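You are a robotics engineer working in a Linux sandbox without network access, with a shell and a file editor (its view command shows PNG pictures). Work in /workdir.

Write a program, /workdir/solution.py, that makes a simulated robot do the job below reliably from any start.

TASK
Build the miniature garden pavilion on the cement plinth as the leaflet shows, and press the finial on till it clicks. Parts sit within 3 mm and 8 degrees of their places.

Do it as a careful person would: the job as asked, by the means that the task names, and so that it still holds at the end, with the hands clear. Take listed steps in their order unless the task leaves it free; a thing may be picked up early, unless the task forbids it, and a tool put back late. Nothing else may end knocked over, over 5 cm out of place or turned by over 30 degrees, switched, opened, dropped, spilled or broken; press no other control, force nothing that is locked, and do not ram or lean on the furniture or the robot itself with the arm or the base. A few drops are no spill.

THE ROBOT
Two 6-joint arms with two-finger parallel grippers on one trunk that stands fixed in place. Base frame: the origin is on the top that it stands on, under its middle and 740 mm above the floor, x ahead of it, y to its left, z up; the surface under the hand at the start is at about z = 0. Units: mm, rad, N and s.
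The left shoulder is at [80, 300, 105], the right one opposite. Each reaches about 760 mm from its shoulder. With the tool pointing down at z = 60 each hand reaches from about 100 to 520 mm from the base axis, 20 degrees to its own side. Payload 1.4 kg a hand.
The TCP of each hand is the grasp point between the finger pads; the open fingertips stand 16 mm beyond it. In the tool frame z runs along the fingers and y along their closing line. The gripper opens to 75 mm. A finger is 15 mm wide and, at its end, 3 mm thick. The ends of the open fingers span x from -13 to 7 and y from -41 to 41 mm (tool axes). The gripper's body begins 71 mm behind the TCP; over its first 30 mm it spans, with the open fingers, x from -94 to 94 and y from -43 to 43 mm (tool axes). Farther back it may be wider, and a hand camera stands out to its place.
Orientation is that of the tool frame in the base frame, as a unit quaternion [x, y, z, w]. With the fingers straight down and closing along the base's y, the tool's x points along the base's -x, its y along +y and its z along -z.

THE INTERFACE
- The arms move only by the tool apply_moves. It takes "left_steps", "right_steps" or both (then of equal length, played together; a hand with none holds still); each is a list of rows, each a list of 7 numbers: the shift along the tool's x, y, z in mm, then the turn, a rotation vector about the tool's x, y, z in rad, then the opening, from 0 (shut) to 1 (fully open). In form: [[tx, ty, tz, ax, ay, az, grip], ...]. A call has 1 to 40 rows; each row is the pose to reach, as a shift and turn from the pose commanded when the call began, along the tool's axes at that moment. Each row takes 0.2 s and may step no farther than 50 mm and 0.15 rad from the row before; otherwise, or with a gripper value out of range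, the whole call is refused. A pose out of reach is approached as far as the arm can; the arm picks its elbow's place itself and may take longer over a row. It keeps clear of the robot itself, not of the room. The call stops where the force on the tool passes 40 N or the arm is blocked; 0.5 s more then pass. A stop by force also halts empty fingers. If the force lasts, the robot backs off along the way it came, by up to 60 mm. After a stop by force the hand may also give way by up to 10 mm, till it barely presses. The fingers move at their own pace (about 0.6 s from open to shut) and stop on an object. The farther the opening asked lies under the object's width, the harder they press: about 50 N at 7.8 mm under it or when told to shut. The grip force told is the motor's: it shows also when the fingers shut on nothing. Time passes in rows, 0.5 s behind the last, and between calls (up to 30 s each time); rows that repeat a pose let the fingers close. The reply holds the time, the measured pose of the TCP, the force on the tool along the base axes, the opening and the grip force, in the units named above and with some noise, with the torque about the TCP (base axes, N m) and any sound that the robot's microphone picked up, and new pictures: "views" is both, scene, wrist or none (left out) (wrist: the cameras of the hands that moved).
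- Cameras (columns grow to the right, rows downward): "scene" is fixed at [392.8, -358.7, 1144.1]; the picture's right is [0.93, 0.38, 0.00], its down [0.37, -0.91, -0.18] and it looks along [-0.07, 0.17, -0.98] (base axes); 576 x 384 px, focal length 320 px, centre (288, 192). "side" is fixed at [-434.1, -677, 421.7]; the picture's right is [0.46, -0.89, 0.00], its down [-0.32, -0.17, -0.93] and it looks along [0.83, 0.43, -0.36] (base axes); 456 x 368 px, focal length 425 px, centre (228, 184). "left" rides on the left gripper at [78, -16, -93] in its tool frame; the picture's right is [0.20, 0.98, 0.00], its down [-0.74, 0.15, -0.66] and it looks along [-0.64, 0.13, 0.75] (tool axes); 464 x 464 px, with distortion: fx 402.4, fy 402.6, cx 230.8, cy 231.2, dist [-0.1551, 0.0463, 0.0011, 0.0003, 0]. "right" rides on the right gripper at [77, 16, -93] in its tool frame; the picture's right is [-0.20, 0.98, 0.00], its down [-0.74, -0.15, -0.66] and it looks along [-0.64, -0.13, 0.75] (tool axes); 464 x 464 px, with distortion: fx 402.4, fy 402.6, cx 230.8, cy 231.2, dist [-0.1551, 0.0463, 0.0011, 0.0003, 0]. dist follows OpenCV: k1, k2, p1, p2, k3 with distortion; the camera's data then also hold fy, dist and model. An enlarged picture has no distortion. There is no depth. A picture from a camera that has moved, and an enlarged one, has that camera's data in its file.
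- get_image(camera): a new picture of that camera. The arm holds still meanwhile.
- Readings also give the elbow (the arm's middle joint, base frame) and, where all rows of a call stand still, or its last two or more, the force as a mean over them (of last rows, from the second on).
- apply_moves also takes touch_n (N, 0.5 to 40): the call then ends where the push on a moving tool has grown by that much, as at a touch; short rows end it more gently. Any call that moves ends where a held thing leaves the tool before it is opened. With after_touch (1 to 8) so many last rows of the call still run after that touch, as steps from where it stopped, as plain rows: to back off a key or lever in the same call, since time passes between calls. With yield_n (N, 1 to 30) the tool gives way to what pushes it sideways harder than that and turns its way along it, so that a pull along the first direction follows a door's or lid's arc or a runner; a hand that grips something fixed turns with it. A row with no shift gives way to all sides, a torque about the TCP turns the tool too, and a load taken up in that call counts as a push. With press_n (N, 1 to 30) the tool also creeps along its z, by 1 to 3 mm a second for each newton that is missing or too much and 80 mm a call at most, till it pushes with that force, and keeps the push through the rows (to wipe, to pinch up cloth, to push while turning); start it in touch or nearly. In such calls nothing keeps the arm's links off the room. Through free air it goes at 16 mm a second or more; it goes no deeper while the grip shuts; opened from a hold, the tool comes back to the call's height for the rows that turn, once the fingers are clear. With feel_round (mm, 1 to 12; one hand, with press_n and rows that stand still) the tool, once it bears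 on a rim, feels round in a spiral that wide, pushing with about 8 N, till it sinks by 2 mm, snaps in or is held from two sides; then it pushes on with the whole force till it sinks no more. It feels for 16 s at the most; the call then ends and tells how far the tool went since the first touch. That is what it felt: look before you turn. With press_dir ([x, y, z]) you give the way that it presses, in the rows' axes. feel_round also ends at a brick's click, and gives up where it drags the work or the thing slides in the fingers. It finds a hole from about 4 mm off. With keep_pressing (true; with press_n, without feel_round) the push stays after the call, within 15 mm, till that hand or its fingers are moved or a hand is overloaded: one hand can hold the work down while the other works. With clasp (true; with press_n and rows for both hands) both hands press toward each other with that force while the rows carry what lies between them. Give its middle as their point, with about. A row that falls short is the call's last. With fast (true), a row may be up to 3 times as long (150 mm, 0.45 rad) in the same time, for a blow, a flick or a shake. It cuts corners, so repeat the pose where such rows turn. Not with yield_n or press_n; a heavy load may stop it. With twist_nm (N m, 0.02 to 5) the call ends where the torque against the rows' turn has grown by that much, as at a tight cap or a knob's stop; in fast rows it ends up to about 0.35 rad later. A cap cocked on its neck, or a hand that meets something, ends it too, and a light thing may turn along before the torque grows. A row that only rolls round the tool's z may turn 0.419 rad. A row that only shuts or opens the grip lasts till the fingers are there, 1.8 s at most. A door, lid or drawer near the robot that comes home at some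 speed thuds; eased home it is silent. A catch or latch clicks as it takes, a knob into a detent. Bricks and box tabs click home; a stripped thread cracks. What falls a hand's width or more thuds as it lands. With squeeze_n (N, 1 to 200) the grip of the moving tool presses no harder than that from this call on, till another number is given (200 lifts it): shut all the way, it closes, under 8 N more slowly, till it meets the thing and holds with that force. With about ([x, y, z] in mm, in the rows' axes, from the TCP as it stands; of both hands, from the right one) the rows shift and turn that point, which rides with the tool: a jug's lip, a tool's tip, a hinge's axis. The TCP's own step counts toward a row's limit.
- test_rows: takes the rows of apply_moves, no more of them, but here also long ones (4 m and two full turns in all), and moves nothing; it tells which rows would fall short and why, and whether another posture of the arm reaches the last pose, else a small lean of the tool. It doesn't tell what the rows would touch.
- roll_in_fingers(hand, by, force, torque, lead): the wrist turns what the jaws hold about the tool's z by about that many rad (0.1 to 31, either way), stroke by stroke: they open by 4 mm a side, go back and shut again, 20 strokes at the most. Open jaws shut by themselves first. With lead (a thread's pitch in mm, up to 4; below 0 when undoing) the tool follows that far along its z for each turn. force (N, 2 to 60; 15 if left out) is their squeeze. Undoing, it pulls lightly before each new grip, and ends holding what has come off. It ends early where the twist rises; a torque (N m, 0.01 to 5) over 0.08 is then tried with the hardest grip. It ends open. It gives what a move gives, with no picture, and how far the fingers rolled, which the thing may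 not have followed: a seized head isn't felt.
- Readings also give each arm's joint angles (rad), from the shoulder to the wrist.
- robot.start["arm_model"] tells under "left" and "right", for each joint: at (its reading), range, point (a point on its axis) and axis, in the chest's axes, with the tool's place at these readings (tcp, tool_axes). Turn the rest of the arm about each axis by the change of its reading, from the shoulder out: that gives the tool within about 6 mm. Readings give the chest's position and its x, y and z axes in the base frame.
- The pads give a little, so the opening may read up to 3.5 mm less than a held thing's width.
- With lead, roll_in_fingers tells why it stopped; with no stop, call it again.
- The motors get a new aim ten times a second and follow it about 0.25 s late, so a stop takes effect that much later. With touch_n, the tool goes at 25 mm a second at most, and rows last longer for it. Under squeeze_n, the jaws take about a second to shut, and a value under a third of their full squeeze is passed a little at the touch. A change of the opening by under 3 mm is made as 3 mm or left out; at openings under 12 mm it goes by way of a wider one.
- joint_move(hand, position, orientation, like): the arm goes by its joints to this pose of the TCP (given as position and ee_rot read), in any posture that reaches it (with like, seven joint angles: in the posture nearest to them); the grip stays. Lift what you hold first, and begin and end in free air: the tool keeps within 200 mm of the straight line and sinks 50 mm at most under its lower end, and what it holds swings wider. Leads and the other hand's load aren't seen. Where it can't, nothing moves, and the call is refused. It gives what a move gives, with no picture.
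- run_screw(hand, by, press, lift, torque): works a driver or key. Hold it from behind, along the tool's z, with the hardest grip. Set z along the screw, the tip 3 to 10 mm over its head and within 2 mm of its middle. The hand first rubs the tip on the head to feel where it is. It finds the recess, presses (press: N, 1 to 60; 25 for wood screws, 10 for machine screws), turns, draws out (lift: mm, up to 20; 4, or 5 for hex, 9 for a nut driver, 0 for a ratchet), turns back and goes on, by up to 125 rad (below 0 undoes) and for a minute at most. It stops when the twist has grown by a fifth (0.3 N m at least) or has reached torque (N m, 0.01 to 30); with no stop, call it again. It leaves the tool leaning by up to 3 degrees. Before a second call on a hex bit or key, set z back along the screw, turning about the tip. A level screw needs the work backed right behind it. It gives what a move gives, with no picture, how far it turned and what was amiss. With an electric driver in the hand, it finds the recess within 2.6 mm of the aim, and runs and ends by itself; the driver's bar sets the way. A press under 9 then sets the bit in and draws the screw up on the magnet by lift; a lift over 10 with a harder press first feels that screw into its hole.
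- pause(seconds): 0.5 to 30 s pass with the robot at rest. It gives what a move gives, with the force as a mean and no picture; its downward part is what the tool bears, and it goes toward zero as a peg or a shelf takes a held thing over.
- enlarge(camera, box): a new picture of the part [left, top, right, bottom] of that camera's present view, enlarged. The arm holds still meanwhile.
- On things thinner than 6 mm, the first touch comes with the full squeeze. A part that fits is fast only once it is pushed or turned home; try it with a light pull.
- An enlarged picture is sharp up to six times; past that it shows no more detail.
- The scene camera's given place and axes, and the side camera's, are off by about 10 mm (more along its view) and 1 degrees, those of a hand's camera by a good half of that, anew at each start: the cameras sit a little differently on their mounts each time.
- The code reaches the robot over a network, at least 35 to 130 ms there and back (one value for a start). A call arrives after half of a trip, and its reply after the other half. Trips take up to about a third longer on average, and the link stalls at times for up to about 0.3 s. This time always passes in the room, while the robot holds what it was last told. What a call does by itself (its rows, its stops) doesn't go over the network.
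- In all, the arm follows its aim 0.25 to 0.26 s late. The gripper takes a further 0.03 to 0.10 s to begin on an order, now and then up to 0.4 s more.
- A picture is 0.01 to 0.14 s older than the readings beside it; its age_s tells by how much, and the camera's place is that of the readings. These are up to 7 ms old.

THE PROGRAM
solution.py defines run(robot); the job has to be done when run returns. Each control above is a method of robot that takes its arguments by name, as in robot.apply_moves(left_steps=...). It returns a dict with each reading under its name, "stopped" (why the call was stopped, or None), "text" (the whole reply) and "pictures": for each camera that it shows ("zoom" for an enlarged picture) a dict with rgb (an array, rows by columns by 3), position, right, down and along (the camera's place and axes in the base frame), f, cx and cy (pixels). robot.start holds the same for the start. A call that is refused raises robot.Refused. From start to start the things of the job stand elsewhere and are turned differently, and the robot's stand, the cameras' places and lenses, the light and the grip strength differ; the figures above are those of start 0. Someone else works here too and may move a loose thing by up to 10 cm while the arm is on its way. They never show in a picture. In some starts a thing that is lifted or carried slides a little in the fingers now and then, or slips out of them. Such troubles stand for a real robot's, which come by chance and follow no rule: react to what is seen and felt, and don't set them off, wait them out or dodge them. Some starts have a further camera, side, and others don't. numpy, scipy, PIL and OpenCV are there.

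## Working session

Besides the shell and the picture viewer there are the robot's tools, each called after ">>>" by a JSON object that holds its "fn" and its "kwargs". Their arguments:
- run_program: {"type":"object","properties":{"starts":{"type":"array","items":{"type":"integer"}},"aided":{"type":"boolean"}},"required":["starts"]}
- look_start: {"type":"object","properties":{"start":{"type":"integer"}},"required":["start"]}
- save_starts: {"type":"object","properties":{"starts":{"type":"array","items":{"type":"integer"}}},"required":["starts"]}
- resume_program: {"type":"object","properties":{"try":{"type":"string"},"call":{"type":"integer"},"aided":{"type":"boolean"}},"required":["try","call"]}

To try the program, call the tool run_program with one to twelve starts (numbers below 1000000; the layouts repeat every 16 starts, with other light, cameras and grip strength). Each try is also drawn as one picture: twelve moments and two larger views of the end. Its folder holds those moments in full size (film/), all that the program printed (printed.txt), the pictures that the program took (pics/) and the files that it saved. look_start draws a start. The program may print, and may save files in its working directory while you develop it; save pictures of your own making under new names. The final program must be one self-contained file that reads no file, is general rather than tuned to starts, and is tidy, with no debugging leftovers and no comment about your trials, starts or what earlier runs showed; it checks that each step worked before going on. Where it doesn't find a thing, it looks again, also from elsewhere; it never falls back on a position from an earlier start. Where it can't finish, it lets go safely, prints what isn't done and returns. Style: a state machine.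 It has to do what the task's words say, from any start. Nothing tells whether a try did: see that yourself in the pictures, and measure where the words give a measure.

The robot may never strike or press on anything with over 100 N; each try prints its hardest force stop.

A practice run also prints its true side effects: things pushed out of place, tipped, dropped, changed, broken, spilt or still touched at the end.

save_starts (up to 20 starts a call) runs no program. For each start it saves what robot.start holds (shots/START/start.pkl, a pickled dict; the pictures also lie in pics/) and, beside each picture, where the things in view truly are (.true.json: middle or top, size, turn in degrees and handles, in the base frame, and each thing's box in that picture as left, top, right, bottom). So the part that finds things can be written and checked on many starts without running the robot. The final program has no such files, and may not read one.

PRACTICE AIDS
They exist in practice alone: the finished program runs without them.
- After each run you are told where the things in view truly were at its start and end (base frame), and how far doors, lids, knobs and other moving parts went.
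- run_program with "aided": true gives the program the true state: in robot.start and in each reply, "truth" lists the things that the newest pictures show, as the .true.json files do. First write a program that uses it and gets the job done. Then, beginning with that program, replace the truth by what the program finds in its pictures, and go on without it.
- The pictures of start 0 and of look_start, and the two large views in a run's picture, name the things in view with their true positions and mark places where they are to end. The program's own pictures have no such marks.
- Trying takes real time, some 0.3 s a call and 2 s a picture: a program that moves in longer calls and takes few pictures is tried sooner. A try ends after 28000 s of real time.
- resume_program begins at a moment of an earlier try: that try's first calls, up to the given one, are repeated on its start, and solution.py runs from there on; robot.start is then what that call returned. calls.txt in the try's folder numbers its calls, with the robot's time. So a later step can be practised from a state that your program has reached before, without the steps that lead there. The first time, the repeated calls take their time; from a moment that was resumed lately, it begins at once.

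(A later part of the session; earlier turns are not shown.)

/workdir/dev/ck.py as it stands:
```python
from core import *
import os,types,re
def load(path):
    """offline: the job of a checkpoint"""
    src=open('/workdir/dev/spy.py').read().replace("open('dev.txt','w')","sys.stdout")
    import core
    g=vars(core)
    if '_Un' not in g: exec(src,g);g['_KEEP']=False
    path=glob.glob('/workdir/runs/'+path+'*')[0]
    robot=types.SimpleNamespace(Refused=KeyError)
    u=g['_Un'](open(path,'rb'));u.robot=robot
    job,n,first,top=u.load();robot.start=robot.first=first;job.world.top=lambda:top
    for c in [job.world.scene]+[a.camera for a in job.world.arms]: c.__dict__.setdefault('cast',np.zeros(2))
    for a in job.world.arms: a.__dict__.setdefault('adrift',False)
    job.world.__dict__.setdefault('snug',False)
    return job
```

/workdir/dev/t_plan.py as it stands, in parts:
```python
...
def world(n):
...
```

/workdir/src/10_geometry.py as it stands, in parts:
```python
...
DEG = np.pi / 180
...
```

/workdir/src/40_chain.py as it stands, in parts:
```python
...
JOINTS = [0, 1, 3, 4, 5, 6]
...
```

>>> {"fn": "run_program", "kwargs": {"starts": [112,118,113,119,123,124,125,126,127,115,116,120]}}

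```text
start 112: the program ran to its end; ended at 1755 s after 1005 calls; force stops 0; side effects: none; picture: runs/042_start112/film.png
truly, at the start (base frame, mm): cement plinth middle [510.0, -194.0, 15.0], turned -82.0 degrees; step block middle [376.0, -632.0, 10.0], turned 25.0 degrees; miniature table middle [354.0, -449.0, 19.0], turned 28.0 degrees; drum stool middle [397.0, -544.0, 13.0], turned -108.0 degrees; drum stool middle [521.0, -589.0, 13.0], turned 21.0 degrees; grooved post middle [255.0, 179.0, 56.0], turned -117.0 degrees; grooved post middle [227.0, 126.0, 56.0], turned -117.0 degrees; grooved post middle [200.0, 73.0, 56.0], turned -117.0 degrees; grooved post middle [172.0, 19.0, 56.0], turned -117.0 degrees; low railing middle [283.0, 125.0, 22.0], turned -117.0 degrees; low railing middle [232.0, 27.0, 22.0], turned -117.0 degrees; lattice screen middle [295.0, 57.0, 41.0], turned -117.0 degrees; beam frame middle [262.0, -192.0, 6.0], turned 44.0 degrees; large roof middle [589.0, -449.0, 32.0], turned -143.0 degrees; small roof middle [125.0, -453.0, 25.0], turned 103.0 degrees; finial middle [319.0, -377.0, 7.0], turned -143.0 degrees
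truly, at the end (base frame, mm): cement plinth middle [484.0, -192.0, 15.0], turned -104.0 degrees; step block middle [414.0, -174.0, 17.0], turned -104.0 degrees; miniature table middle [503.0, -196.0, 37.0], turned 37.0 degrees; drum stool middle [492.0, -164.0, 31.0], turned -69.0 degrees; drum stool middle [478.0, -220.0, 31.0], turned 29.0 degrees; grooved post middle [438.0, -231.0, 68.0], turned 166.0 degrees; grooved post middle [463.0, -134.0, 68.0], turned 166.0 degrees; grooved post middle [535.0, -256.0, 68.0], turned 166.0 degrees; grooved post middle [559.0, -159.0, 68.0], turned 166.0 degrees; low railing middle [486.0, -243.0, 46.0], turned 166.0 degrees; low railing middle [511.0, -146.0, 46.0], turned 166.0 degrees; lattice screen middle [547.0, -207.0, 65.0], turned -104.0 degrees; beam frame middle [499.0, -195.0, 116.0], turned -104.0 degrees; large roof middle [500.0, -196.0, 146.0], turned -104.0 degrees; small roof middle [500.0, -195.0, 196.0], turned 76.0 degrees; finial middle [500.0, -195.0, 225.0], turned -160.0 degrees
The step block is in its place.
The drum stool is in its place.
The drum stool is in its place.
The miniature table is in its place.
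The grooved post is in its place.
The grooved post is in its place.
The grooved post is in its place.
The grooved post is in its place.
The lattice screen is in its place.
The low railing is in its place.
The low railing is in its place.
pick: the beam frame is not where it was
The beam frame is in its place.
The large roof is in its place.
The small roof is in its place.
The finial is in its place.
The pavilion is built, and the finial has clicked on.

start 118: the program ran to its end; ended at 1613 s after 1025 calls; force stops 0; side effects: none; picture: runs/042_start118/film.png
truly, at the start (base frame, mm): cement plinth middle [309.0, -80.0, 15.0], turned -5.0 degrees; step block middle [544.0, -131.0, 10.0], turned 65.0 degrees; miniature table middle [337.0, -460.0, 19.0], turned 96.0 degrees; drum stool middle [456.0, -112.0, 13.0], turned 112.0 degrees; drum stool middle [369.0, -560.0, 13.0], turned 109.0 degrees; grooved post middle [222.0, 251.0, 56.0], turned -87.0 degrees; grooved post middle [226.0, 191.0, 56.0], turned -87.0 degrees; grooved post middle [229.0, 131.0, 56.0], turned -87.0 degrees; grooved post middle [232.0, 72.0, 56.0], turned -87.0 degrees; low railing middle [274.0, 219.0, 22.0], turned -87.0 degrees; low railing middle [280.0, 109.0, 22.0], turned -87.0 degrees; lattice screen middle [319.0, 166.0, 41.0], turned -87.0 degrees; beam frame middle [439.0, 123.0, 6.0], turned -166.0 degrees; large roof middle [391.0, -327.0, 32.0], turned -101.0 degrees; small roof middle [143.0, -430.0, 25.0], turned -110.0 degrees; finial middle [531.0, -416.0, 7.0], turned 61.0 degrees
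truly, at the end (base frame, mm): cement plinth middle [232.0, -103.0, 15.0], turned -4.0 degrees; step block middle [227.0, -176.0, 17.0], turned -4.0 degrees; miniature table middle [234.0, -85.0, 37.0], turned 177.0 degrees; drum stool middle [261.0, -105.0, 31.0], turned 172.0 degrees; grooved post middle [280.0, -142.0, 68.0], turned 176.0 degrees; grooved post middle [187.0, -34.0, 68.0], turned 176.0 degrees; grooved post middle [287.0, -42.0, 68.0], turned -94.0 degrees; grooved post middle [180.0, -134.0, 68.0], turned -94.0 degrees; low railing middle [183.0, -85.0, 46.0], turned -94.0 degrees; lattice screen middle [237.0, -38.0, 65.0], turned -4.0 degrees; beam frame middle [234.0, -88.0, 116.0], turned 176.0 degrees; large roof middle [234.0, -88.0, 146.0], turned -4.0 degrees; small roof middle [234.0, -88.0, 196.0], turned -94.0 degrees; finial middle [234.0, -88.0, 225.0], turned -107.0 degrees
The step block is in its place.
The drum stool is in its place.
The miniature table is in its place.
The drum stool is in its place.
The grooved post is in its place.
The grooved post is in its place.
The grooved post is in its place.
The grooved post is in its place.
The lattice screen is in its place.
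The low railing is in its place.
The low railing is in its place.
The beam frame is in its place.
The large roof is in its place.
The small roof is in its place.
The finial is in its place.
The pavilion is built, and the finial has clicked on.

start 113: the program ran to its end; ended at 1646 s after 915 calls; force stops 0; side effects: none; picture: runs/042_start113/film.png
truly, at the start (base frame, mm): cement plinth middle [190.0, -91.0, 15.0], turned -91.0 degrees; step block middle [353.0, -373.0, 10.0], turned 19.0 degrees; miniature table middle [296.0, 41.0, 19.0], turned -15.0 degrees; drum stool middle [644.0, -73.0, 13.0], turned 149.0 degrees; drum stool middle [539.0, -352.0, 13.0], turned -121.0 degrees; grooved post middle [218.0, 298.0, 56.0], turned -94.0 degrees; grooved post middle [214.0, 238.0, 56.0], turned -94.0 degrees; grooved post middle [210.0, 178.0, 56.0], turned -94.0 degrees; grooved post middle [206.0, 118.0, 56.0], turned -94.0 degrees; low railing middle [266.0, 260.0, 22.0], turned -94.0 degrees; low railing middle [258.0, 150.0, 22.0], turned -94.0 degrees; lattice screen middle [304.0, 202.0, 41.0], turned -94.0 degrees; beam frame middle [416.0, 309.0, 6.0], turned -165.0 degrees; large roof middle [427.0, -197.0, 32.0], turned 11.0 degrees; small roof middle [451.0, -358.0, 25.0], turned 10.0 degrees; finial middle [267.0, -324.0, 7.0], turned -25.0 degrees
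truly, at the end (base frame, mm): cement plinth middle [190.0, -91.0, 15.0], turned -91.0 degrees; miniature table middle [208.0, -90.0, 37.0], turned -8.0 degrees; grooved post middle [156.0, -39.0, 68.0], turned 89.0 degrees; grooved post middle [256.0, -42.0, 68.0], turned 179.0 degrees; grooved post middle [254.0, -142.0, 68.0], turned 179.0 degrees; grooved post middle [154.0, -139.0, 68.0], turned -91.0 degrees; low railing middle [204.0, -141.0, 46.0], turned 178.0 degrees; lattice screen middle [255.0, -92.0, 65.0], turned -91.0 degrees; beam frame middle [205.0, -91.0, 116.0], turned 89.0 degrees; large roof middle [204.0, -91.0, 146.0], turned 89.0 degrees; small roof middle [205.0, -91.0, 196.0], turned 89.0 degrees; finial middle [205.0, -91.0, 225.0], turned -126.0 degrees
The step block is in its place.
The drum stool is in its place.
The drum stool is in its place.
The miniature table is in its place.
calibrate: the left arm was stopped: row 39 (row 39: the arm would meet the robot's body; short by 6.0 mm and 0.052 rad)
The grooved post is in its place.
The grooved post is in its place.
The grooved post is in its place.
The grooved post is in its place.
The lattice screen is in its place.
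The low railing is in its place.
The low railing is in its place.
The beam frame is in its place.
The large roof is in its place.
The small roof is in its place.
pick: the right arm was stopped: row 2 (row 2: the arm would meet the robot's body; short by 22.0 mm and 0.087 rad)
The finial is in its place.
The pavilion is built, and the finial has clicked on.

start 119: the simulator could not run this start; take another

start 123: the program crashed; ended at 1369 s after 719 calls; force stops 0; side effects: hut beam is still touched; picture: runs/042_start123/film.png
truly, at the start (base frame, mm): cement plinth middle [488.0, -225.0, 15.0], turned -4.0 degrees; step block middle [328.0, -163.0, 10.0], turned 146.0 degrees; miniature table middle [193.0, -271.0, 19.0], turned 98.0 degrees; drum stool middle [399.0, -441.0, 13.0], turned 169.0 degrees; drum stool middle [334.0, -596.0, 13.0], turned -3.0 degrees; grooved post middle [165.0, 117.0, 56.0], turned -57.0 degrees; grooved post middle [197.0, 66.0, 56.0], turned -57.0 degrees; grooved post middle [230.0, 16.0, 56.0], turned -57.0 degrees; grooved post middle [262.0, -35.0, 56.0], turned -57.0 degrees; low railing middle [226.0, 114.0, 22.0], turned -57.0 degrees; low railing middle [285.0, 22.0, 22.0], turned -57.0 degrees; lattice screen middle [291.0, 91.0, 41.0], turned -57.0 degrees; beam frame middle [452.0, 60.0, 6.0], turned 84.0 degrees; large roof middle [535.0, -521.0, 32.0], turned 112.0 degrees; small roof middle [186.0, -424.0, 25.0], turned 74.0 degrees; finial middle [258.0, -627.0, 7.0], turned 56.0 degrees
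truly, at the end (base frame, mm): cement plinth middle [479.0, -236.0, 15.0], turned -19.0 degrees; step block middle [457.0, -303.0, 17.0], turned -19.0 degrees; miniature table middle [486.0, -218.0, 37.0], turned 117.0 degrees; drum stool middle [507.0, -244.0, 31.0], turned -171.0 degrees; drum stool middle [452.0, -225.0, 31.0], turned 31.0 degrees; grooved post middle [421.0, -252.0, 68.0], turned 161.0 degrees; grooved post middle [453.0, -158.0, 68.0], turned 161.0 degrees; grooved post middle [515.0, -285.0, 68.0], turned -108.0 degrees; grooved post middle [548.0, -190.0, 68.0], turned -109.0 degrees; low railing middle [437.0, -204.0, 46.0], turned -109.0 degrees; low railing middle [531.0, -237.0, 46.0], turned -109.0 degrees; lattice screen middle [500.0, -174.0, 65.0], turned 160.0 degrees; beam frame middle [472.0, -219.0, 217.0], turned 72.0 degrees; large roof middle [535.0, -521.0, 32.0], turned 112.0 degrees; small roof middle [186.0, -424.0, 25.0], turned 74.0 degrees; finial middle [258.0, -627.0, 7.0], turned 56.0 degrees
The step block is in its place.
The drum stool is in its place.
The drum stool is in its place.
The miniature table is in its place.
The grooved post is in its place.
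The grooved post is in its place.
The grooved post is in its place.
The grooved post is in its place.
The lattice screen is in its place.
The low railing is in its place.
The low railing is in its place.
solution.py:734: RuntimeWarning: invalid value encountered in cast
  return np.r_[corner, corner + part].astype(int).tolist()
post_watcher: -9223372036854775808 is not a number from 0 to 464
solution.py:1181: RuntimeWarning: invalid value encountered in cast
  return self.COSTS[np.minimum(freedom, np.clip((clearances + self.cramped).min(-1) // 8 + 1, 0, 4).astype(int))]
Traceback (most recent call last):
  File "solution.py", line 2561, in run
    try: job.run()
         ~~~~~~~^^
  File "solution.py", line 1891, in run
    state = state()
  File "solution.py", line 2438, in g
    r=f(s,*a,**k)
  File "solution.py", line 1964, in survey
    self.fold_away()
    ~~~~~~~~~~~~~~^^
  File "solution.py", line 1930, in fold_away
    self.send_home(arm)
    ~~~~~~~~~~~~~~^^^^^
  File "solution.py", line 1919, in send_home
    if np.abs(arm.q - arm.HOME).max() > 4 * DEG and not self.find_way(arm, arm.HOME):
                                                        ~~~~~~~~~~~~~^^^^^^^^^^^^^^^
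  File "solution.py", line 1901, in find_way
    path = route(arm, self.world.room(arm, now=True), goal, escape) if np.isfinite(goal).all() else None
           ~~~~~^^^^^^^^^^^^^^^^^^^^^^^^^^^^^^^^^^^^^^^^^^^^^^^^^^^
  File "solution.py", line 1218, in route
    tries = [through()]
             ~~~~~~~^^
  File "solution.py", line 1210, in through
    costs = room.cost(arm, path, arm.opening, arm.load())
  File "solution.py", line 1181, in cost
    return self.COSTS[np.minimum(freedom, np.clip((clearances + self.cramped).min(-1) // 8 + 1, 0, 4).astype(int))]
           ~~~~~~~~~~^^^^^^^^^^^^^^^^^^^^^^^^^^^^^^^^^^^^^^^^^^^^^^^^^^^^^^^^^^^^^^^^^^^^^^^^^^^^^^^^^^^^^^^^^^^^^^
IndexError: index -9223372036854775808 is out of bounds for axis 0 with size 5

start 124: the simulator could not run this start; take another

start 125: the program did not end by itself; ended at 68 s after 60 calls; force stops 0; side effects: none; picture: runs/042_start125/film.png
truly, at the start (base frame, mm): cement plinth middle [353.0, -99.0, 15.0], turned -101.0 degrees; step block middle [202.0, -372.0, 10.0], turned 133.0 degrees; miniature table middle [200.0, -219.0, 19.0], turned 52.0 degrees; drum stool middle [537.0, -457.0, 13.0], turned -172.0 degrees; drum stool middle [188.0, -454.0, 13.0], turned -177.0 degrees; grooved post middle [174.0, 230.0, 56.0], turned -76.0 degrees; grooved post middle [188.0, 171.0, 56.0], turned -76.0 degrees; grooved post middle [202.0, 113.0, 56.0], turned -76.0 degrees; grooved post middle [216.0, 55.0, 56.0], turned -76.0 degrees; low railing middle [231.0, 207.0, 22.0], turned -76.0 degrees; low railing middle [257.0, 101.0, 22.0], turned -76.0 degrees; lattice screen middle [284.0, 164.0, 41.0], turned -76.0 degrees; beam frame middle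 [443.0, 134.0, 6.0], turned -59.0 degrees; large roof middle [414.0, -315.0, 32.0], turned -88.0 degrees; small roof middle [295.0, -464.0, 25.0], turned -80.0 degrees; finial middle [541.0, -253.0, 7.0], turned -136.0 degrees
truly, at the end (base frame, mm): cement plinth middle [353.0, -99.0, 15.0], turned -101.0 degrees; step block middle [202.0, -372.0, 10.0], turned 133.0 degrees; miniature table middle [200.0, -219.0, 19.0], turned 52.0 degrees; drum stool middle [537.0, -457.0, 13.0], turned -172.0 degrees; drum stool middle [188.0, -454.0, 13.0], turned -177.0 degrees; grooved post middle [174.0, 230.0, 56.0], turned -76.0 degrees; grooved post middle [188.0, 171.0, 56.0], turned -76.0 degrees; grooved post middle [202.0, 113.0, 56.0], turned -76.0 degrees; grooved post middle [216.0, 55.0, 56.0], turned -76.0 degrees; low railing middle [231.0, 207.0, 22.0], turned -76.0 degrees; low railing middle [257.0, 101.0, 22.0], turned -76.0 degrees; lattice screen middle [284.0, 164.0, 41.0], turned -76.0 degrees; beam frame middle [443.0, 134.0, 6.0], turned -59.0 degrees; large roof middle [414.0, -315.0, 32.0], turned -88.0 degrees; small roof middle [295.0, -464.0, 25.0], turned -80.0 degrees; finial middle [541.0, -253.0, 7.0], turned -136.0 degrees

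start 126: the program ran to its end; ended at 1803 s after 1301 calls; force stops 0; side effects: none; picture: runs/042_start126/film.png
truly, at the start (base frame, mm): cement plinth middle [469.0, -163.0, 15.0], turned 6.0 degrees; step block middle [303.0, -31.0, 10.0], turned -43.0 degrees; miniature table middle [312.0, -281.0, 19.0], turned 58.0 degrees; drum stool middle [230.0, -381.0, 13.0], turned 0.0 degrees; drum stool middle [347.0, -437.0, 13.0], turned 9.0 degrees; grooved post middle [141.0, 237.0, 56.0], turned -83.0 degrees; grooved post middle [149.0, 178.0, 56.0], turned -83.0 degrees; grooved post middle [156.0, 118.0, 56.0], turned -83.0 degrees; grooved post middle [163.0, 59.0, 56.0], turned -83.0 degrees; low railing middle [195.0, 209.0, 22.0], turned -83.0 degrees; low railing middle [209.0, 99.0, 22.0], turned -83.0 degrees; lattice screen middle [244.0, 159.0, 41.0], turned -83.0 degrees; beam frame middle [414.0, 139.0, 6.0], turned 70.0 degrees; large roof middle [562.0, -413.0, 32.0], turned -51.0 degrees; small roof middle [252.0, -134.0, 25.0], turned 5.0 degrees; finial middle [320.0, -505.0, 7.0], turned 40.0 degrees
truly, at the end (base frame, mm): cement plinth middle [483.0, -164.0, 15.0], turned -14.0 degrees; step block middle [466.0, -235.0, 17.0], turned -14.0 degrees; miniature table middle [488.0, -146.0, 37.0], turned 52.0 degrees; drum stool middle [511.0, -169.0, 31.0], turned 114.0 degrees; drum stool middle [455.0, -156.0, 31.0], turned 6.0 degrees; grooved post middle [426.0, -186.0, 68.0], turned 166.0 degrees; grooved post middle [450.0, -89.0, 68.0], turned 166.0 degrees; grooved post middle [523.0, -210.0, 68.0], turned 166.0 degrees; grooved post middle [547.0, -113.0, 68.0], turned 166.0 degrees; low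 railing middle [438.0, -138.0, 46.0], turned -104.0 degrees; low railing middle [535.0, -161.0, 46.0], turned -104.0 degrees; lattice screen middle [498.0, -101.0, 65.0], turned 166.0 degrees; beam frame middle [487.0, -149.0, 116.0], turned 76.0 degrees; large roof middle [488.0, -149.0, 146.0], turned -14.0 degrees; small roof middle [488.0, -149.0, 196.0], turned -14.0 degrees; finial middle [488.0, -149.0, 225.0], turned -124.0 degrees
The step block is in its place.
The drum stool is in its place.
The drum stool is in its place.
The miniature table is in its place.
The grooved post is in its place.
The grooved post is in its place.
The grooved post is in its place.
reach: the right arm was stopped: row 3 (row 3: the arm would meet the other arm; short by 4.0 mm and 0.0 rad)
The grooved post is in its place.
The lattice screen is in its place.
The low railing is in its place.
The low railing is in its place.
The beam frame is in its place.
The large roof is in its place.
The small roof is in its place.
The finial is in its place.
The pavilion is built, and the finial has clicked on.

start 127: the program ran to its end; ended at 1662 s after 884 calls; force stops 0; side effects: none; picture: runs/042_start127/film.png
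truly, at the start (base frame, mm): cement plinth middle [340.0, -181.0, 15.0], turned -97.0 degrees; step block middle [308.0, -413.0, 10.0], turned 32.0 degrees; miniature table middle [507.0, -465.0, 19.0], turned 61.0 degrees; drum stool middle [247.0, -453.0, 13.0], turned 87.0 degrees; drum stool middle [99.0, -469.0, 13.0], turned -64.0 degrees; grooved post middle [239.0, 172.0, 56.0], turned -113.0 degrees; grooved post middle [216.0, 117.0, 56.0], turned -113.0 degrees; grooved post middle [192.0, 61.0, 56.0], turned -113.0 degrees; grooved post middle [169.0, 6.0, 56.0], turned -113.0 degrees; low railing middle [271.0, 120.0, 22.0], turned -113.0 degrees; low railing middle [229.0, 19.0, 22.0], turned -113.0 degrees; lattice screen middle [289.0, 53.0, 41.0], turned -113.0 degrees; beam frame middle [450.0, 23.0, 6.0], turned -92.0 degrees; large roof middle [574.0, -314.0, 32.0], turned 137.0 degrees; small roof middle [380.0, -619.0, 25.0], turned 17.0 degrees; finial middle [305.0, -325.0, 7.0], turned -12.0 degrees
truly, at the end (base frame, mm): cement plinth middle [340.0, -181.0, 15.0], turned -97.0 degrees; step block middle [269.0, -172.0, 17.0], turned -97.0 degrees; miniature table middle [359.0, -183.0, 37.0], turned 105.0 degrees; drum stool middle [345.0, -152.0, 31.0], turned 87.0 degrees; grooved post middle [399.0, -238.0, 68.0], turned 173.0 degrees; grooved post middle [312.0, -127.0, 68.0], turned -97.0 degrees; grooved post middle [299.0, -226.0, 68.0], turned 173.0 degrees; grooved post middle [411.0, -139.0, 68.0], turned 173.0 degrees; low railing middle [349.0, -232.0, 46.0], turned 173.0 degrees; low railing middle [361.0, -133.0, 46.0], turned 173.0 degrees; lattice screen middle [404.0, -189.0, 65.0], turned -97.0 degrees; beam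 frame middle [355.0, -182.0, 116.0], turned -97.0 degrees; large roof middle [356.0, -182.0, 146.0], turned 173.0 degrees; small roof middle [356.0, -182.0, 196.0], turned 83.0 degrees; finial middle [356.0, -182.0, 225.0], turned -145.0 degrees
The step block is in its place.
The drum stool is in its place.
The drum stool is in its place.
The miniature table is in its place.
The grooved post is in its place.
The grooved post is in its place.
The grooved post is in its place.
The grooved post is in its place.
The lattice screen is in its place.
The low railing is in its place.
The low railing is in its place.
The beam frame is in its place.
The large roof is in its place.
The small roof is in its place.
The finial is in its place.
The pavilion is built, and the finial has clicked on.

start 115: the simulator could not run this start; take another

start 116: the program ran to its end; ended at 1956 s after 1271 calls; force stops 0; side effects: none; picture: runs/042_start116/film.png
truly, at the start (base frame, mm): cement plinth middle [283.0, -140.0, 15.0], turned -10.0 degrees; step block middle [170.0, -439.0, 10.0], turned 67.0 degrees; miniature table middle [490.0, -135.0, 19.0], turned -117.0 degrees; drum stool middle [548.0, -135.0, 13.0], turned 106.0 degrees; drum stool middle [588.0, -224.0, 13.0], turned 119.0 degrees; grooved post middle [178.0, 231.0, 56.0], turned -98.0 degrees; grooved post middle [169.0, 171.0, 56.0], turned -98.0 degrees; grooved post middle [161.0, 112.0, 56.0], turned -98.0 degrees; grooved post middle [152.0, 52.0, 56.0], turned -98.0 degrees; low railing middle [222.0, 189.0, 22.0], turned -98.0 degrees; low railing middle [207.0, 80.0, 22.0], turned -98.0 degrees; lattice screen middle [256.0, 128.0, 41.0], turned -98.0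 degrees; beam frame middle [394.0, 159.0, 6.0], turned 81.0 degrees; large roof middle [325.0, -363.0, 32.0], turned -105.0 degrees; small roof middle [407.0, -534.0, 25.0], turned -158.0 degrees; finial middle [416.0, -206.0, 7.0], turned -64.0 degrees
truly, at the end (base frame, mm): cement plinth middle [283.0, -141.0, 15.0], turned -10.0 degrees; miniature table middle [286.0, -121.0, 37.0], turned -106.0 degrees; drum stool middle [312.0, -144.0, 31.0], turned 120.0 degrees; drum stool middle [254.0, -135.0, 31.0], turned 59.0 degrees; grooved post middle [326.0, -184.0, 68.0], turned 170.0 degrees; grooved post middle [244.0, -68.0, 68.0], turned 170.0 degrees; grooved post middle [228.0, -167.0, 68.0], turned -100.0 degrees; grooved post middle [343.0, -85.0, 68.0], turned 170.0 degrees; low railing middle [236.0, -118.0, 46.0], turned -99.0 degrees; low railing middle [335.0, -134.0, 46.0], turned -100.0 degrees; lattice screen middle [294.0, -77.0, 65.0], turned 170.0 degrees; beam frame middle [286.0, -126.0, 116.0], turned -10.0 degrees; large roof middle [286.0, -126.0, 146.0], turned -9.0 degrees; small roof middle [286.0, -127.0, 196.0], turned -99.0 degrees; finial middle [286.0, -127.0, 225.0], turned -134.0 degrees
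pick: the step block is not where it was
The step block is in its place.
The drum stool is in its place.
The drum stool is in its place.
The miniature table is in its place.
The grooved post is in its place.
The grooved post is in its place.
The grooved post is in its place.
The grooved post is in its place.
The lattice screen is in its place.
The low railing is in its place.
The low railing is in its place.
The beam frame is in its place.
The large roof is in its place.
The small roof is in its place.
The finial is in its place.
The pavilion is built, and the finial has clicked on.

start 120: the simulator could not run this start; take another
```

```bash
cd /workdir; tail -15 runs/042_start125/dev.txt; cat runs/042_start125/printed.txt | tail; tail -3 runs/042_start125/calls.txt; ls runs/ | grep 042; echo; grep -n "plinth (" runs/042_start118/dev.txt | head -5; grep -n "find cement" runs/042_start118/dev.txt; echo; tail -75 runs/042_start123/dev.txt | head -45; free -m; nproc
```

```text
  65     v12 finial m0.49 n20 s0 (0.0 -0.0 0.0 0.0 0.0 0.0)
  65    find drum stool False  
  65    find drum stool False  
  81     v14 leaflet m0.85 n305 s3 (-0.2 0.2 2.4 0.1 0.1 0.1)
  81     v14 plinth m0.92 n511 s0 (0.0 0.3 -0.8 -0.0 0.0 0.0)
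  81     v14 parts holder m0.92 n167 s0 (0.0 0.0 -0.1 -0.0 -0.0 0.0)
  81     v14 large roof m0.86 n212 s0 (-0.2 0.1 0.6 -0.1 0.0 0.0)
  81     v14 beam frame m0.92 n263 s0 (-0.0 0.0 0.0 0.0 -0.0 0.0)
  83     v14 small roof m0.77 n84 s0 (-0.0 0.1 0.1 -0.0 0.0 0.1)
  84     v14 step block m0.88 n72 s0 (0.0 0.1 0.0 -0.0 0.0 0.1)
  84     v14 miniature table m0.73 n38 s0 (-0.0 0.1 -0.0 -0.0 -0.0 -0.0)
  84     v14 finial m0.59 n21 s0 (0.0 -0.0 0.1 -0.0 0.0 -0.0)
  84     v14 drum stool m0.79 n28 s0 (0.1 0.1 -0.0 -0.0 0.0 -0.3)
  84    find drum stool False  
  84    find drum stool False  
58 67.4 s enlarge
59 67.6 s enlarge
60 67.7 s enlarge
042_start112
042_start113
042_start115
042_start116
042_start118
042_start119
042_start120
042_start123
042_start124
042_start125
042_start126
042_start127


1662   grip 15 14.9
1664 [check] t=1320 call=693
1665     v305 plinth m0.74 n479 s0 (0.1 0.0 0.0 0.0 -0.0 0.0)
1665     v305 grooved post m0.87 n217 s0 (0.2 0.1 0.0 -0.0 0.0 0.0)
1665     v305 grooved post m0.85 n262 s1 (0.0 0.2 0.1 -0.0 0.0 -0.1)
1665     v305 grooved post m0.84 n184 s1 (-0.1 -0.2 -0.0 0.0 -0.0 -0.1)
1665     v305 grooved post m0.78 n168 s5 (0.3 -0.5 -0.1 0.0 0.0 -0.1)
1665     v305 low railing m0.83 n94 s0 (-0.0 -0.0 0.0 -0.7 -0.0 0.0)
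1666     v306 plinth m0.76 n110 s0 (-0.2 0.3 0.1 0.0 0.0 0.0)
1666     v306 grooved post m0.55 n142 s0 (-0.1 0.0 -0.1 0.0 0.0 0.0)
1667     v306 grooved post m0.64 n100 s1 (-0.1 0.4 -0.1 0.0 -0.0 0.1)
1667     v306 low railing m0.63 n50 s0 (0.0 0.1 0.1 -0.0 -0.0 0.0)
1667 >> The low railing is in its place.
1667   checked (-0.1 0.2 0.4 -0.7 -0.1 0.3) at (436.0 -202.4 46.3)
1667 [choose] t=1320 call=695
1667   errand beam frame right tilt 20 hold (0.0 -50.5 9.5) cost 7.6 drop 0 place (0.0 0.0 110.0)
1667 [pick] t=1320 call=695
1670   grip 39 39.1
1673      picture moved (-0.7 1.2 0.4 0.0 -0.0 0.1)
1673     v307 beam frame m0.77 n343 s9 (-1.9 -0.0 0.5 0.0 0.0 0.1)
1674     v308 beam frame m0.76 n426 s6 (0.5 -0.9 0.2 0.1 -0.1 0.0)
1676     v309 beam frame m0.77 n413 s5 (-0.2 0.0 -0.3 0.1 -0.3 0.1)
1677      runup (0.22 0.27 -0.54 0.42 -0.11 0.10) (-1.1 2.0 0.2)
1678     v310 beam frame m0.81 n412 s3 (0.0 0.0 -0.2 0.1 -0.2 0.1)
1678   around (0.9 1.2 -0.4 -0.0 0.4 -0.0) runups 1
1679   grip 0 16.0
1682      picture moved (-0.5 0.3 -1.3 -0.0 -0.0 -0.0)
1682     v311 beam frame m0.83 n373 s2 (0.9 -0.1 -0.1 0.3 -0.4 0.1)
1682 [bring] t=1349 call=709
1685      picture moved (0.9 -0.3 0.3 0.0 0.1 -0.1)
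1685     v312 plinth m0.83 n71 s0 (-0.3 -0.1 -0.1 -0.0 0.0 -0.0)
1685     v312 grooved post m0.51 n18 s1 (-0.2 0.1 -0.1 -0.0 -0.0 -0.0)
1685     v312 grooved post m0.72 n24 s0 (-0.0 0.1 -0.0 0.0 0.0 0.0)
1685     v312 grooved post m0.60 n22 s0 (0.0 -0.0 -0.1 -0.0 -0.0 0.0)
1685     v312 beam frame m0.82 n372 s0 (0.2 0.0 -0.2 0.0 0.0 0.0)
1687     v313 plinth m0.91 n55 s1 (-0.0 -0.5 0.1 -0.1 -0.0 -0.0)
1687     v313 grooved post m0.65 n61 s0 (-0.1 0.1 -0.1 -0.0 -0.0 -0.0)
1687     v313 grooved post m0.84 n28 s0 (-0.0 -0.1 -0.0 0.0 0.0 -0.0)
1687     v313 grooved post m0.63 n60 s1 (0.3 -0.2 -0.4 -0.0 0.0 -0.0)
1687     v313 beam frame m0.85 n373 s0 (0.1 0.0 -0.1 -0.0 0.0 0.0)
1692 >> post_watcher: -9223372036854775808 is not a number from 0 to 464
1692 [recover] t=1364 call=715
1694   grip 0 16.0
1696 [survey] t=1369 call=718
1696 Traceback (most recent call last):
               total        used        free      shared  buff/cache   available
Mem:            3984         412        2874          13         983        3572
Swap:              0           0           0
2
```

```bash
cd /workdir; cat src/40_chain.py; dmesg 2>/dev/null | tail -5; for s in 115 119 120 124; do echo == $s; ls runs/042_start$s | head -5; tail -2 runs/042_start$s/dev.txt; done; tail -8 runs/042_start123/calls.txt; cat /sys/fs/cgroup/memory.events /sys/fs/cgroup/memory.max /sys/fs/cgroup/memory.peak 2>/dev/null
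```

```text
# ----------------------------------------------------------------------------
# The arm's build: its joints, and the room that it and its gripper take up.
# ----------------------------------------------------------------------------

JOINTS = [0, 1, 3, 4, 5, 6]
SHOULDER, ELBOW = 1, 2
FULL_GAP, PICK_PLAY, PUT_PLAY = 75.0, 22, 11
PAD, PALM = np.array([(0.0, 0.0, 12.0), (0.0, 0.0, -70.0)])


def tool_axes(heading, tilt):
    """Fingers down with the camera behind, then tilted forward, then turned to this heading."""
    return spin(Z, heading) @ spin(-Y, tilt) @ np.diag([-1.0, 1.0, -1.0])


class Chain:
    """One upright joint, three that swing in one plane and a wrist whose two axes meet."""

    def __init__(self, start, side):
        model = start["arm_model"][side]
        self.limits = np.array(model["range"])[JOINTS]
        self.limits[0] = np.clip(self.limits[0], -115 * DEG, 115 * DEG)
        self.points = np.array(model["point"])[JOINTS] + start["chest position"]
        self.axes = np.array([unit(a) for a in np.array(model["axis"])[JOINTS]])
        zero = self.links(-np.array(model["at"])[JOINTS])
        tool = zero[5] @ pose(np.array(model["tool_axes"]).T, np.array(model["tcp"]) + start["chest position"])
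        self.axes = np.array([T[:3, :3] @ a for T, a in zip(zero, self.axes)]).round()
        self.points = np.array([carry(T, p) for T, p in zip(zero, self.points)])
        self.points[:, 1] = self.points[0, 1]
        self.points[3:, 0], self.points[4:, 2] = self.points[3:6:2, 0].mean(), self.points[4:, 2].mean()
        self.tool = pose(tool[:3, :3].round(), tool[:3, 3])
        self.base, self.wrist = self.points[0], carry(inverse(self.tool), self.points[5])
        forearm = self.points[3] - self.points[2]
        self.crook = np.arctan2(forearm[0], forearm[2])

    def links(self, q):
        """How each link has moved from where it is with all joints at zero."""
        moved = [np.eye(4)]
        for k, (axis, point) in enumerate(zip(self.axes, self.points)):
            R = spin(axis, q[..., k])
            moved.append(moved[-1] @ pose(R, point - R @ point))
        return np.stack(moved[1:], -3)

    def forward(self, q):
        return self.links(q)[..., 5, :, :] @ self.tool

    def jacobian(self, q, point=None):
        """The shift and turn of the TCP, or of another point, for each joint and along the base's axes."""
        links = self.links(q)
        axes = np.einsum("kij,kj->ki", links[:, :3, :3], self.axes)
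        points = np.einsum("kij,kj->ki", links[:, :3, :3], self.points) + links[:, :3, 3]
        point = (links[5] @ self.tool)[:3, 3] if point is None else point
        return np.vstack([np.cross(axes, point - points).T, axes.T])

    def weight(self, q):
        """About what torque the arm's own weight puts on each joint, in N m."""
        links, P = self.links(q), self.points
        masses = [(1, (P[1] + P[2]) / 2, 1.3), (2, (P[2] + P[3]) / 2, 1.1), (3, P[4], 0.45), (4, P[5], 0.4), (5, carry(self.tool, -90 * Z), 0.7)]
        return sum(-0.00981 * kg * self.jacobian(q, carry(links[k], point))[2] * (np.arange(6) <= k) for k, point, kg in masses)

    def solve(self, T):
        """The joint angles for each pose, limits aside; NaN where it is too far."""
        wrist = T[..., :3, :3] @ self.wrist + T[..., :3, 3] - self.base
        bearing, side = np.arctan2(wrist[..., 1], wrist[..., 0]), self.axes[4, 0]
        M = spin(Z, -bearing) @ T[..., :3, :3] @ self.tool[:3, :3].T
        pitch = np.arctan2(side * M[..., 0, 1], side * M[..., 2, 1])
        upper, fore, last = np.linalg.norm(np.diff(self.points[1:5], axis=0), axis=1)
        shoulder = self.points[1] - self.base
        out = np.hypot(wrist[..., 0], wrist[..., 1]) - shoulder[0] - last * np.sin(pitch)
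        up = wrist[..., 2] - shoulder[2] - last * np.cos(pitch)
        cosine = (out ** 2 + up ** 2 - upper ** 2 - fore ** 2) / (2 * upper * fore)
        bend = np.arccos(np.where(np.abs(cosine) < 1, cosine, np.nan))
        lean = np.arctan2(out, up) - np.arctan2(fore * np.sin(bend), upper + fore * np.cos(bend))
        return np.stack([bearing * self.axes[0, 2], lean, bend - self.crook, wrapped(pitch - lean - bend + self.crook),
                         np.arccos(np.clip(M[..., 1, 1], -1, 1)),
                         np.arctan2(side * M[..., 1, 0], -side * M[..., 1, 2])], -1)

    def outreach(self, q):
        """How far the wrist stands out from the upright joint's axis; near that axis the arm would swing wildly."""
        lengths = np.linalg.norm(np.diff(self.points[1:5], axis=0), axis=1)
        leans = np.cumsum(q[..., 1:4], -1) + [0, self.crook, 0]
        return self.points[1, 0] - self.base[0] + np.sin(leans) @ lengths

    def strain(self, q):
        """What a posture costs: little in the middle of the joints' ranges, infinity at their ends."""
        room = np.minimum(q - self.limits[:, 0], self.limits[:, 1] - q) / DEG
        room[..., ELBOW] = np.minimum(room[..., ELBOW], (q[..., ELBOW] + self.crook) / DEG / 2 - 4)
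        room[..., 4] = room[..., 4] / 3 - 2
        room = np.nan_to_num(room, nan=-1)
        return np.where(room.min(-1) > 3, (12 / np.maximum(room, 3) ** 1.3).sum(-1), np.inf)

    def bones(self, q):
        """Points along the links, from the shoulder to the gripper's motor; the links are 45 mm thick around them."""
        links, P = self.links(q), self.points
        motor = carry(self.tool, self.wrist + Z * 50)
        spans = [(1, P[1], P[2], 7), (2, P[2] - 50 * X, P[3], 8), (3, P[3], P[4] - 30 * X, 3), (5, P[5], motor, 2)]
        return np.concatenate([carry(links[..., k, :, :], np.linspace(a, b, n)) for k, a, b, n in spans], -2)


FINGER_FRONT = np.array([(6.3, 0.0, 16), (6.5, 0.8, -11), (6.4, 2.9, -46), (6.4, 3.6, -58)])
FINGER_OUTSIDE = np.array([(6.3, 2.9, 16), (6.5, 7.5, -11), (6.4, 21.9, -46), (6.4, 27, -58)])
FINGER_BACK = np.array([(-4.2, 0, 16), (-17.2, 0.1, 2.5), (-52.6, 2.5, -36), (-94, 3.6, -52)])


@lru_cache(maxsize=None)
def gripper_shape(opening):
    """The fingers, with the edges that the hand's own camera sees, and the body behind them."""
    shape = Shape().filler(rectangle(106, max(90, opening + 56), -41, 0), -101, -56)
    for side in -1, 1:
        front, outside, back = [(line + Y * opening / 2) * [1, side, 1] for line in (FINGER_FRONT, FINGER_OUTSIDE, FINGER_BACK)]
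        shape.stroke(np.vstack([outside[2::-1], front[:3]])).stroke(np.vstack([front[:1], back[:3]]))
        for k in range(3):
            shape.solid(front[k:k + 2], outside[k:k + 2], back[k:k + 2], back[k:k + 2] + 3 * side * Y)
    return shape


@lru_cache(maxsize=None)
def gripper_cloud(opening, camera_side):
    """Points on the gripper and its camera, and for each the least of Room.MARGINS that it has to keep."""
    def along(line, step):
        return np.vstack([np.linspace(a, b, int(length(b - a) / step) + 2) for a, b in zip(line, line[1:])])

    def box(low, high, counts):
        grid = np.stack(np.meshgrid(*map(np.linspace, low, high, counts)), -1).reshape(-1, 3)
        return grid[((grid == low) | (grid == high)).any(1)]

    thick = FINGER_BACK + [[0, 3, 0], [0, 5, 0], [0, 14, 0], [0, 22, 0]]
    lines = [FINGER_FRONT, FINGER_OUTSIDE, FINGER_BACK, thick, (FINGER_FRONT + FINGER_BACK) / 2, (FINGER_OUTSIDE + thick) / 2]
    finger = np.vstack([along(line, 7) for line in lines]) + Y * opening / 2
    body = box((-94, -45, -101), (12, 45, -62), (6, 5, 2))
    camera = np.vstack([carry(pose(spin(Y, -41 * DEG), (88, 0, -106)), box((-17, -17, -17), (17, 17, 17), (3, 3, 3))),
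                        along(np.array([(0, 0, -115), (70, 0, -115)]), 18)])
    points = np.vstack([finger, finger * [1, -1, 1], body, camera + Y * 16 * camera_side])
    return points, (np.arange(len(points)) >= 2 * len(finger)).astype(int)
== 115
ck0000_fold_arms.pkl
ck0005_survey.pkl
ck0021_calibrate.pkl
ck0021_choose.pkl
ck0038_choose.pkl
 251     v25 plinth m0.79 n24 s1 (-0.2 0.3 -1.4 -0.2 0.2 0.1)
 251     v25 beam frame m0.79 n145 s1 (-0.1 -0.1 -0.5 -0.0 0.2 -0.0)
== 119
ck0000_fold_arms.pkl
ck0005_survey.pkl
ck0024_calibrate.pkl
ck0024_choose.pkl
ck0042_choose.pkl
 259   grip 68 68.0
 263     v28 step block m0.76 n113 s13 (-3.5 0.4 2.7 0.3 -0.0 -0.1)
== 120
ck0000_fold_arms.pkl
ck0005_survey.pkl
ck0037_choose.pkl
ck0043_calibrate.pkl
ck0060_choose.pkl
 248 [bring] t=111 call=77
 251      picture moved (-1.2 0.6 0.2 0.1 -0.0 -0.1)
== 124
ck0000_fold_arms.pkl
ck0005_survey.pkl
ck0026_calibrate.pkl
ck0026_choose.pkl
ck0043_choose.pkl
 236      picture moved (-1.5 -0.9 -0.8 0.2 0.0 0.0)
 236     v26 plinth m0.83 n337 s2 (-15.7 -3.2 1.0 -1.6 1.8 -0.3)
711 1353.3 s enlarge
712 1355.5 s apply_moves
713 1355.8 s enlarge
714 1362.9 s apply_moves
715 1364.0 s joint_move
716 1365.6 s apply_moves
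717 1367.0 s apply_moves
718 1369.1 s apply_moves
```

```bash
cd /workdir/dev; cat > t_q.py <<'E'
from ck import *
np.set_printoptions(precision=2,suppress=True,linewidth=150)
rows=[]
for run in '042_start123 042_start112 042_start126'.split():
  for c in sorted(glob.glob(f'/workdir/runs/{run}/ck*.pkl'))[2::2]:
    j=load(c.split('runs/')[1])
    for a in j.world.arms:
        t=np.array(a.reply[a.side+'_joint angles'])[JOINTS]
        rows.append(np.r_[(a.q-t)/DEG,(t[2]+a.chain.crook)/DEG,a.skew])
rows=np.array(rows);ok=np.isfinite(rows).all(1)
sys.stdout.write(f'{len(rows)} {ok.sum()}\n{rows[ok].std(0)}\n{np.abs(rows[ok]).max(0)}\n{rows[ok][np.argsort(rows[ok][:,6])[:8]]}\n')
j=load('042_start123/ck0715')
for a in j.world.arms: sys.stdout.write(f"{a.side} q {a.q/DEG} aim {a.aim/DEG} told {np.array(a.reply[a.side+'_joint angles'])[JOINTS]/DEG} crook {a.chain.crook/DEG} skew {a.skew}\n")
E
python3 t_q.py 2>&1 | tail -20; cat ../src/10_geometry.py | sed -n 1,106p
```

```text
230 229
[ 0.79  0.3   0.48  0.24  0.44  0.67 32.81  0.78  1.37  1.2 ]
[  3.03   0.92   1.89   0.97   1.6    2.56 131.05   2.22   3.93   3.54]
[[ 0.27  0.37 -0.61  0.31  0.06 -0.08 18.62 -0.61 -2.57  0.31]
 [ 0.07 -0.48 -0.04  0.04  0.04 -0.02 21.52 -0.22  0.06  1.88]
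 [ 0.07 -0.48 -0.04  0.04  0.04 -0.02 21.52 -0.22  0.06  1.88]
 [ 0.02 -0.13  0.45 -0.3  -0.13 -0.04 24.14  0.31  0.37 -0.55]
 [-0.04  0.07 -0.08  0.05 -0.02 -0.07 24.35 -0.11 -0.15  0.04]
 [-0.04  0.07 -0.08  0.05 -0.02 -0.07 24.35 -0.11 -0.15  0.04]
 [-0.02 -0.21  0.3  -0.19 -0.11 -0.03 29.18  0.25  0.04  0.06]
 [-0.05 -0.02 -0.1  -0.07 -0.02 -0.07 31.17  0.25  0.02  0.7 ]]
left q [ 30.38    nan    nan    nan  62.99 -38.32] aim [ 30.4   39.12  25.59  85.58  63.04 -38.33] told [ 30.02  37.99  26.01  84.63  62.8  -38.67] crook -13.754265970807342 skew [ 0.43 -3.61  2.48]
right q [ 6.1  20.23 70.84 68.56 99.15 24.58] aim [ 5.74 21.39 69.48 67.7  98.41 24.77] told [ 6.07 20.23 70.87 68.53 99.12 24.58] crook -13.772854488641146 skew [-0.2  -0.    0.11]
import re
from functools import cached_property, lru_cache
from itertools import islice

import cv2
import numpy as np
from scipy.spatial import ConvexHull, distance_matrix
from scipy.spatial.transform import Rotation

# ----------------------------------------------------------------------------
# Poses: 4x4 matrices, mm and rad. A small change of pose is (shift, turn).
# ----------------------------------------------------------------------------

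X, Y, Z = np.eye(3)
DEG = np.pi / 180


def turn(vector):
    return cv2.Rodrigues(np.asarray(vector, float))[0]


def turn_vector(R):
    return Rotation.from_matrix(R).as_rotvec()


def spin(axis, angles):
    """Rotations about one unit axis, for any array of angles."""
    K, a = np.cross(np.eye(3), axis), np.asarray(angles, float)[..., None, None]
    return np.eye(3) + np.sin(a) * K + (1 - np.cos(a)) * (K @ K)


def nearest_rotation(M):
    u, _, vt = np.linalg.svd(M)
    return u @ vt


def pose(R=np.eye(3), p=(0, 0, 0)):
    T = np.zeros(np.broadcast_shapes(np.shape(R)[:-2], np.shape(p)[:-1]) + (4, 4))
    T[..., :3, :3], T[..., :3, 3], T[..., 3, 3] = R, p, 1
    return T


def flat_pose(x, y, z=0.0, yaw=0.0):
    return pose(spin(Z, yaw), (x, y, z))


def inverse(T):
    return pose(T[:3, :3].T, -T[:3, :3].T @ T[:3, 3])


def carry(T, points):
    moved = np.asarray(points, float) @ np.swapaxes(T[..., :3, :3], -1, -2)
    return moved + (T[:3, 3] if T.ndim == 2 else T[..., None, :3, 3])


def nudge(T, change):
    return T @ pose(turn(change[3:]), change[:3])


def gap(A, B):
    """The change, along A's axes, that takes A to B."""
    D = inverse(A) @ B
    return np.r_[D[:3, 3], turn_vector(D[:3, :3])]


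def shifted(T, by):
    return pose(T[..., :3, :3], T[..., :3, 3] + by)


def yaw_of(T):
    return np.arctan2(T[1, 0] - T[0, 1], T[0, 0] + T[1, 1])


def lean_of(T):
    return np.arccos(np.clip(T[2, 2], -1, 1))


def length(v):
    return float(np.linalg.norm(v))


def unit(v):
    return np.asarray(v, float) / max(length(v), 1e-9)


def wrapped(angle):
    return (angle + np.pi) % (2 * np.pi) - np.pi


def adjoint(T):
    A = np.zeros((6, 6))
    A[:3, :3] = A[3:, 3:] = T[:3, :3]
    A[:3, 3:] = np.cross(T[:3, 3], T[:3, :3].T).T
    return A


def spread(shift, degrees):
    """A pose's covariance from standard deviations; each argument is one number or three."""
    return np.diag(np.r_[np.ones(3) * shift, np.ones(3) * degrees * DEG] ** 2)


def in_axes(R, covariance):
    """A covariance given along outer axes, for a frame that is turned by R against them."""
    A = adjoint(pose(R.T))
    return A @ covariance @ A.T
```

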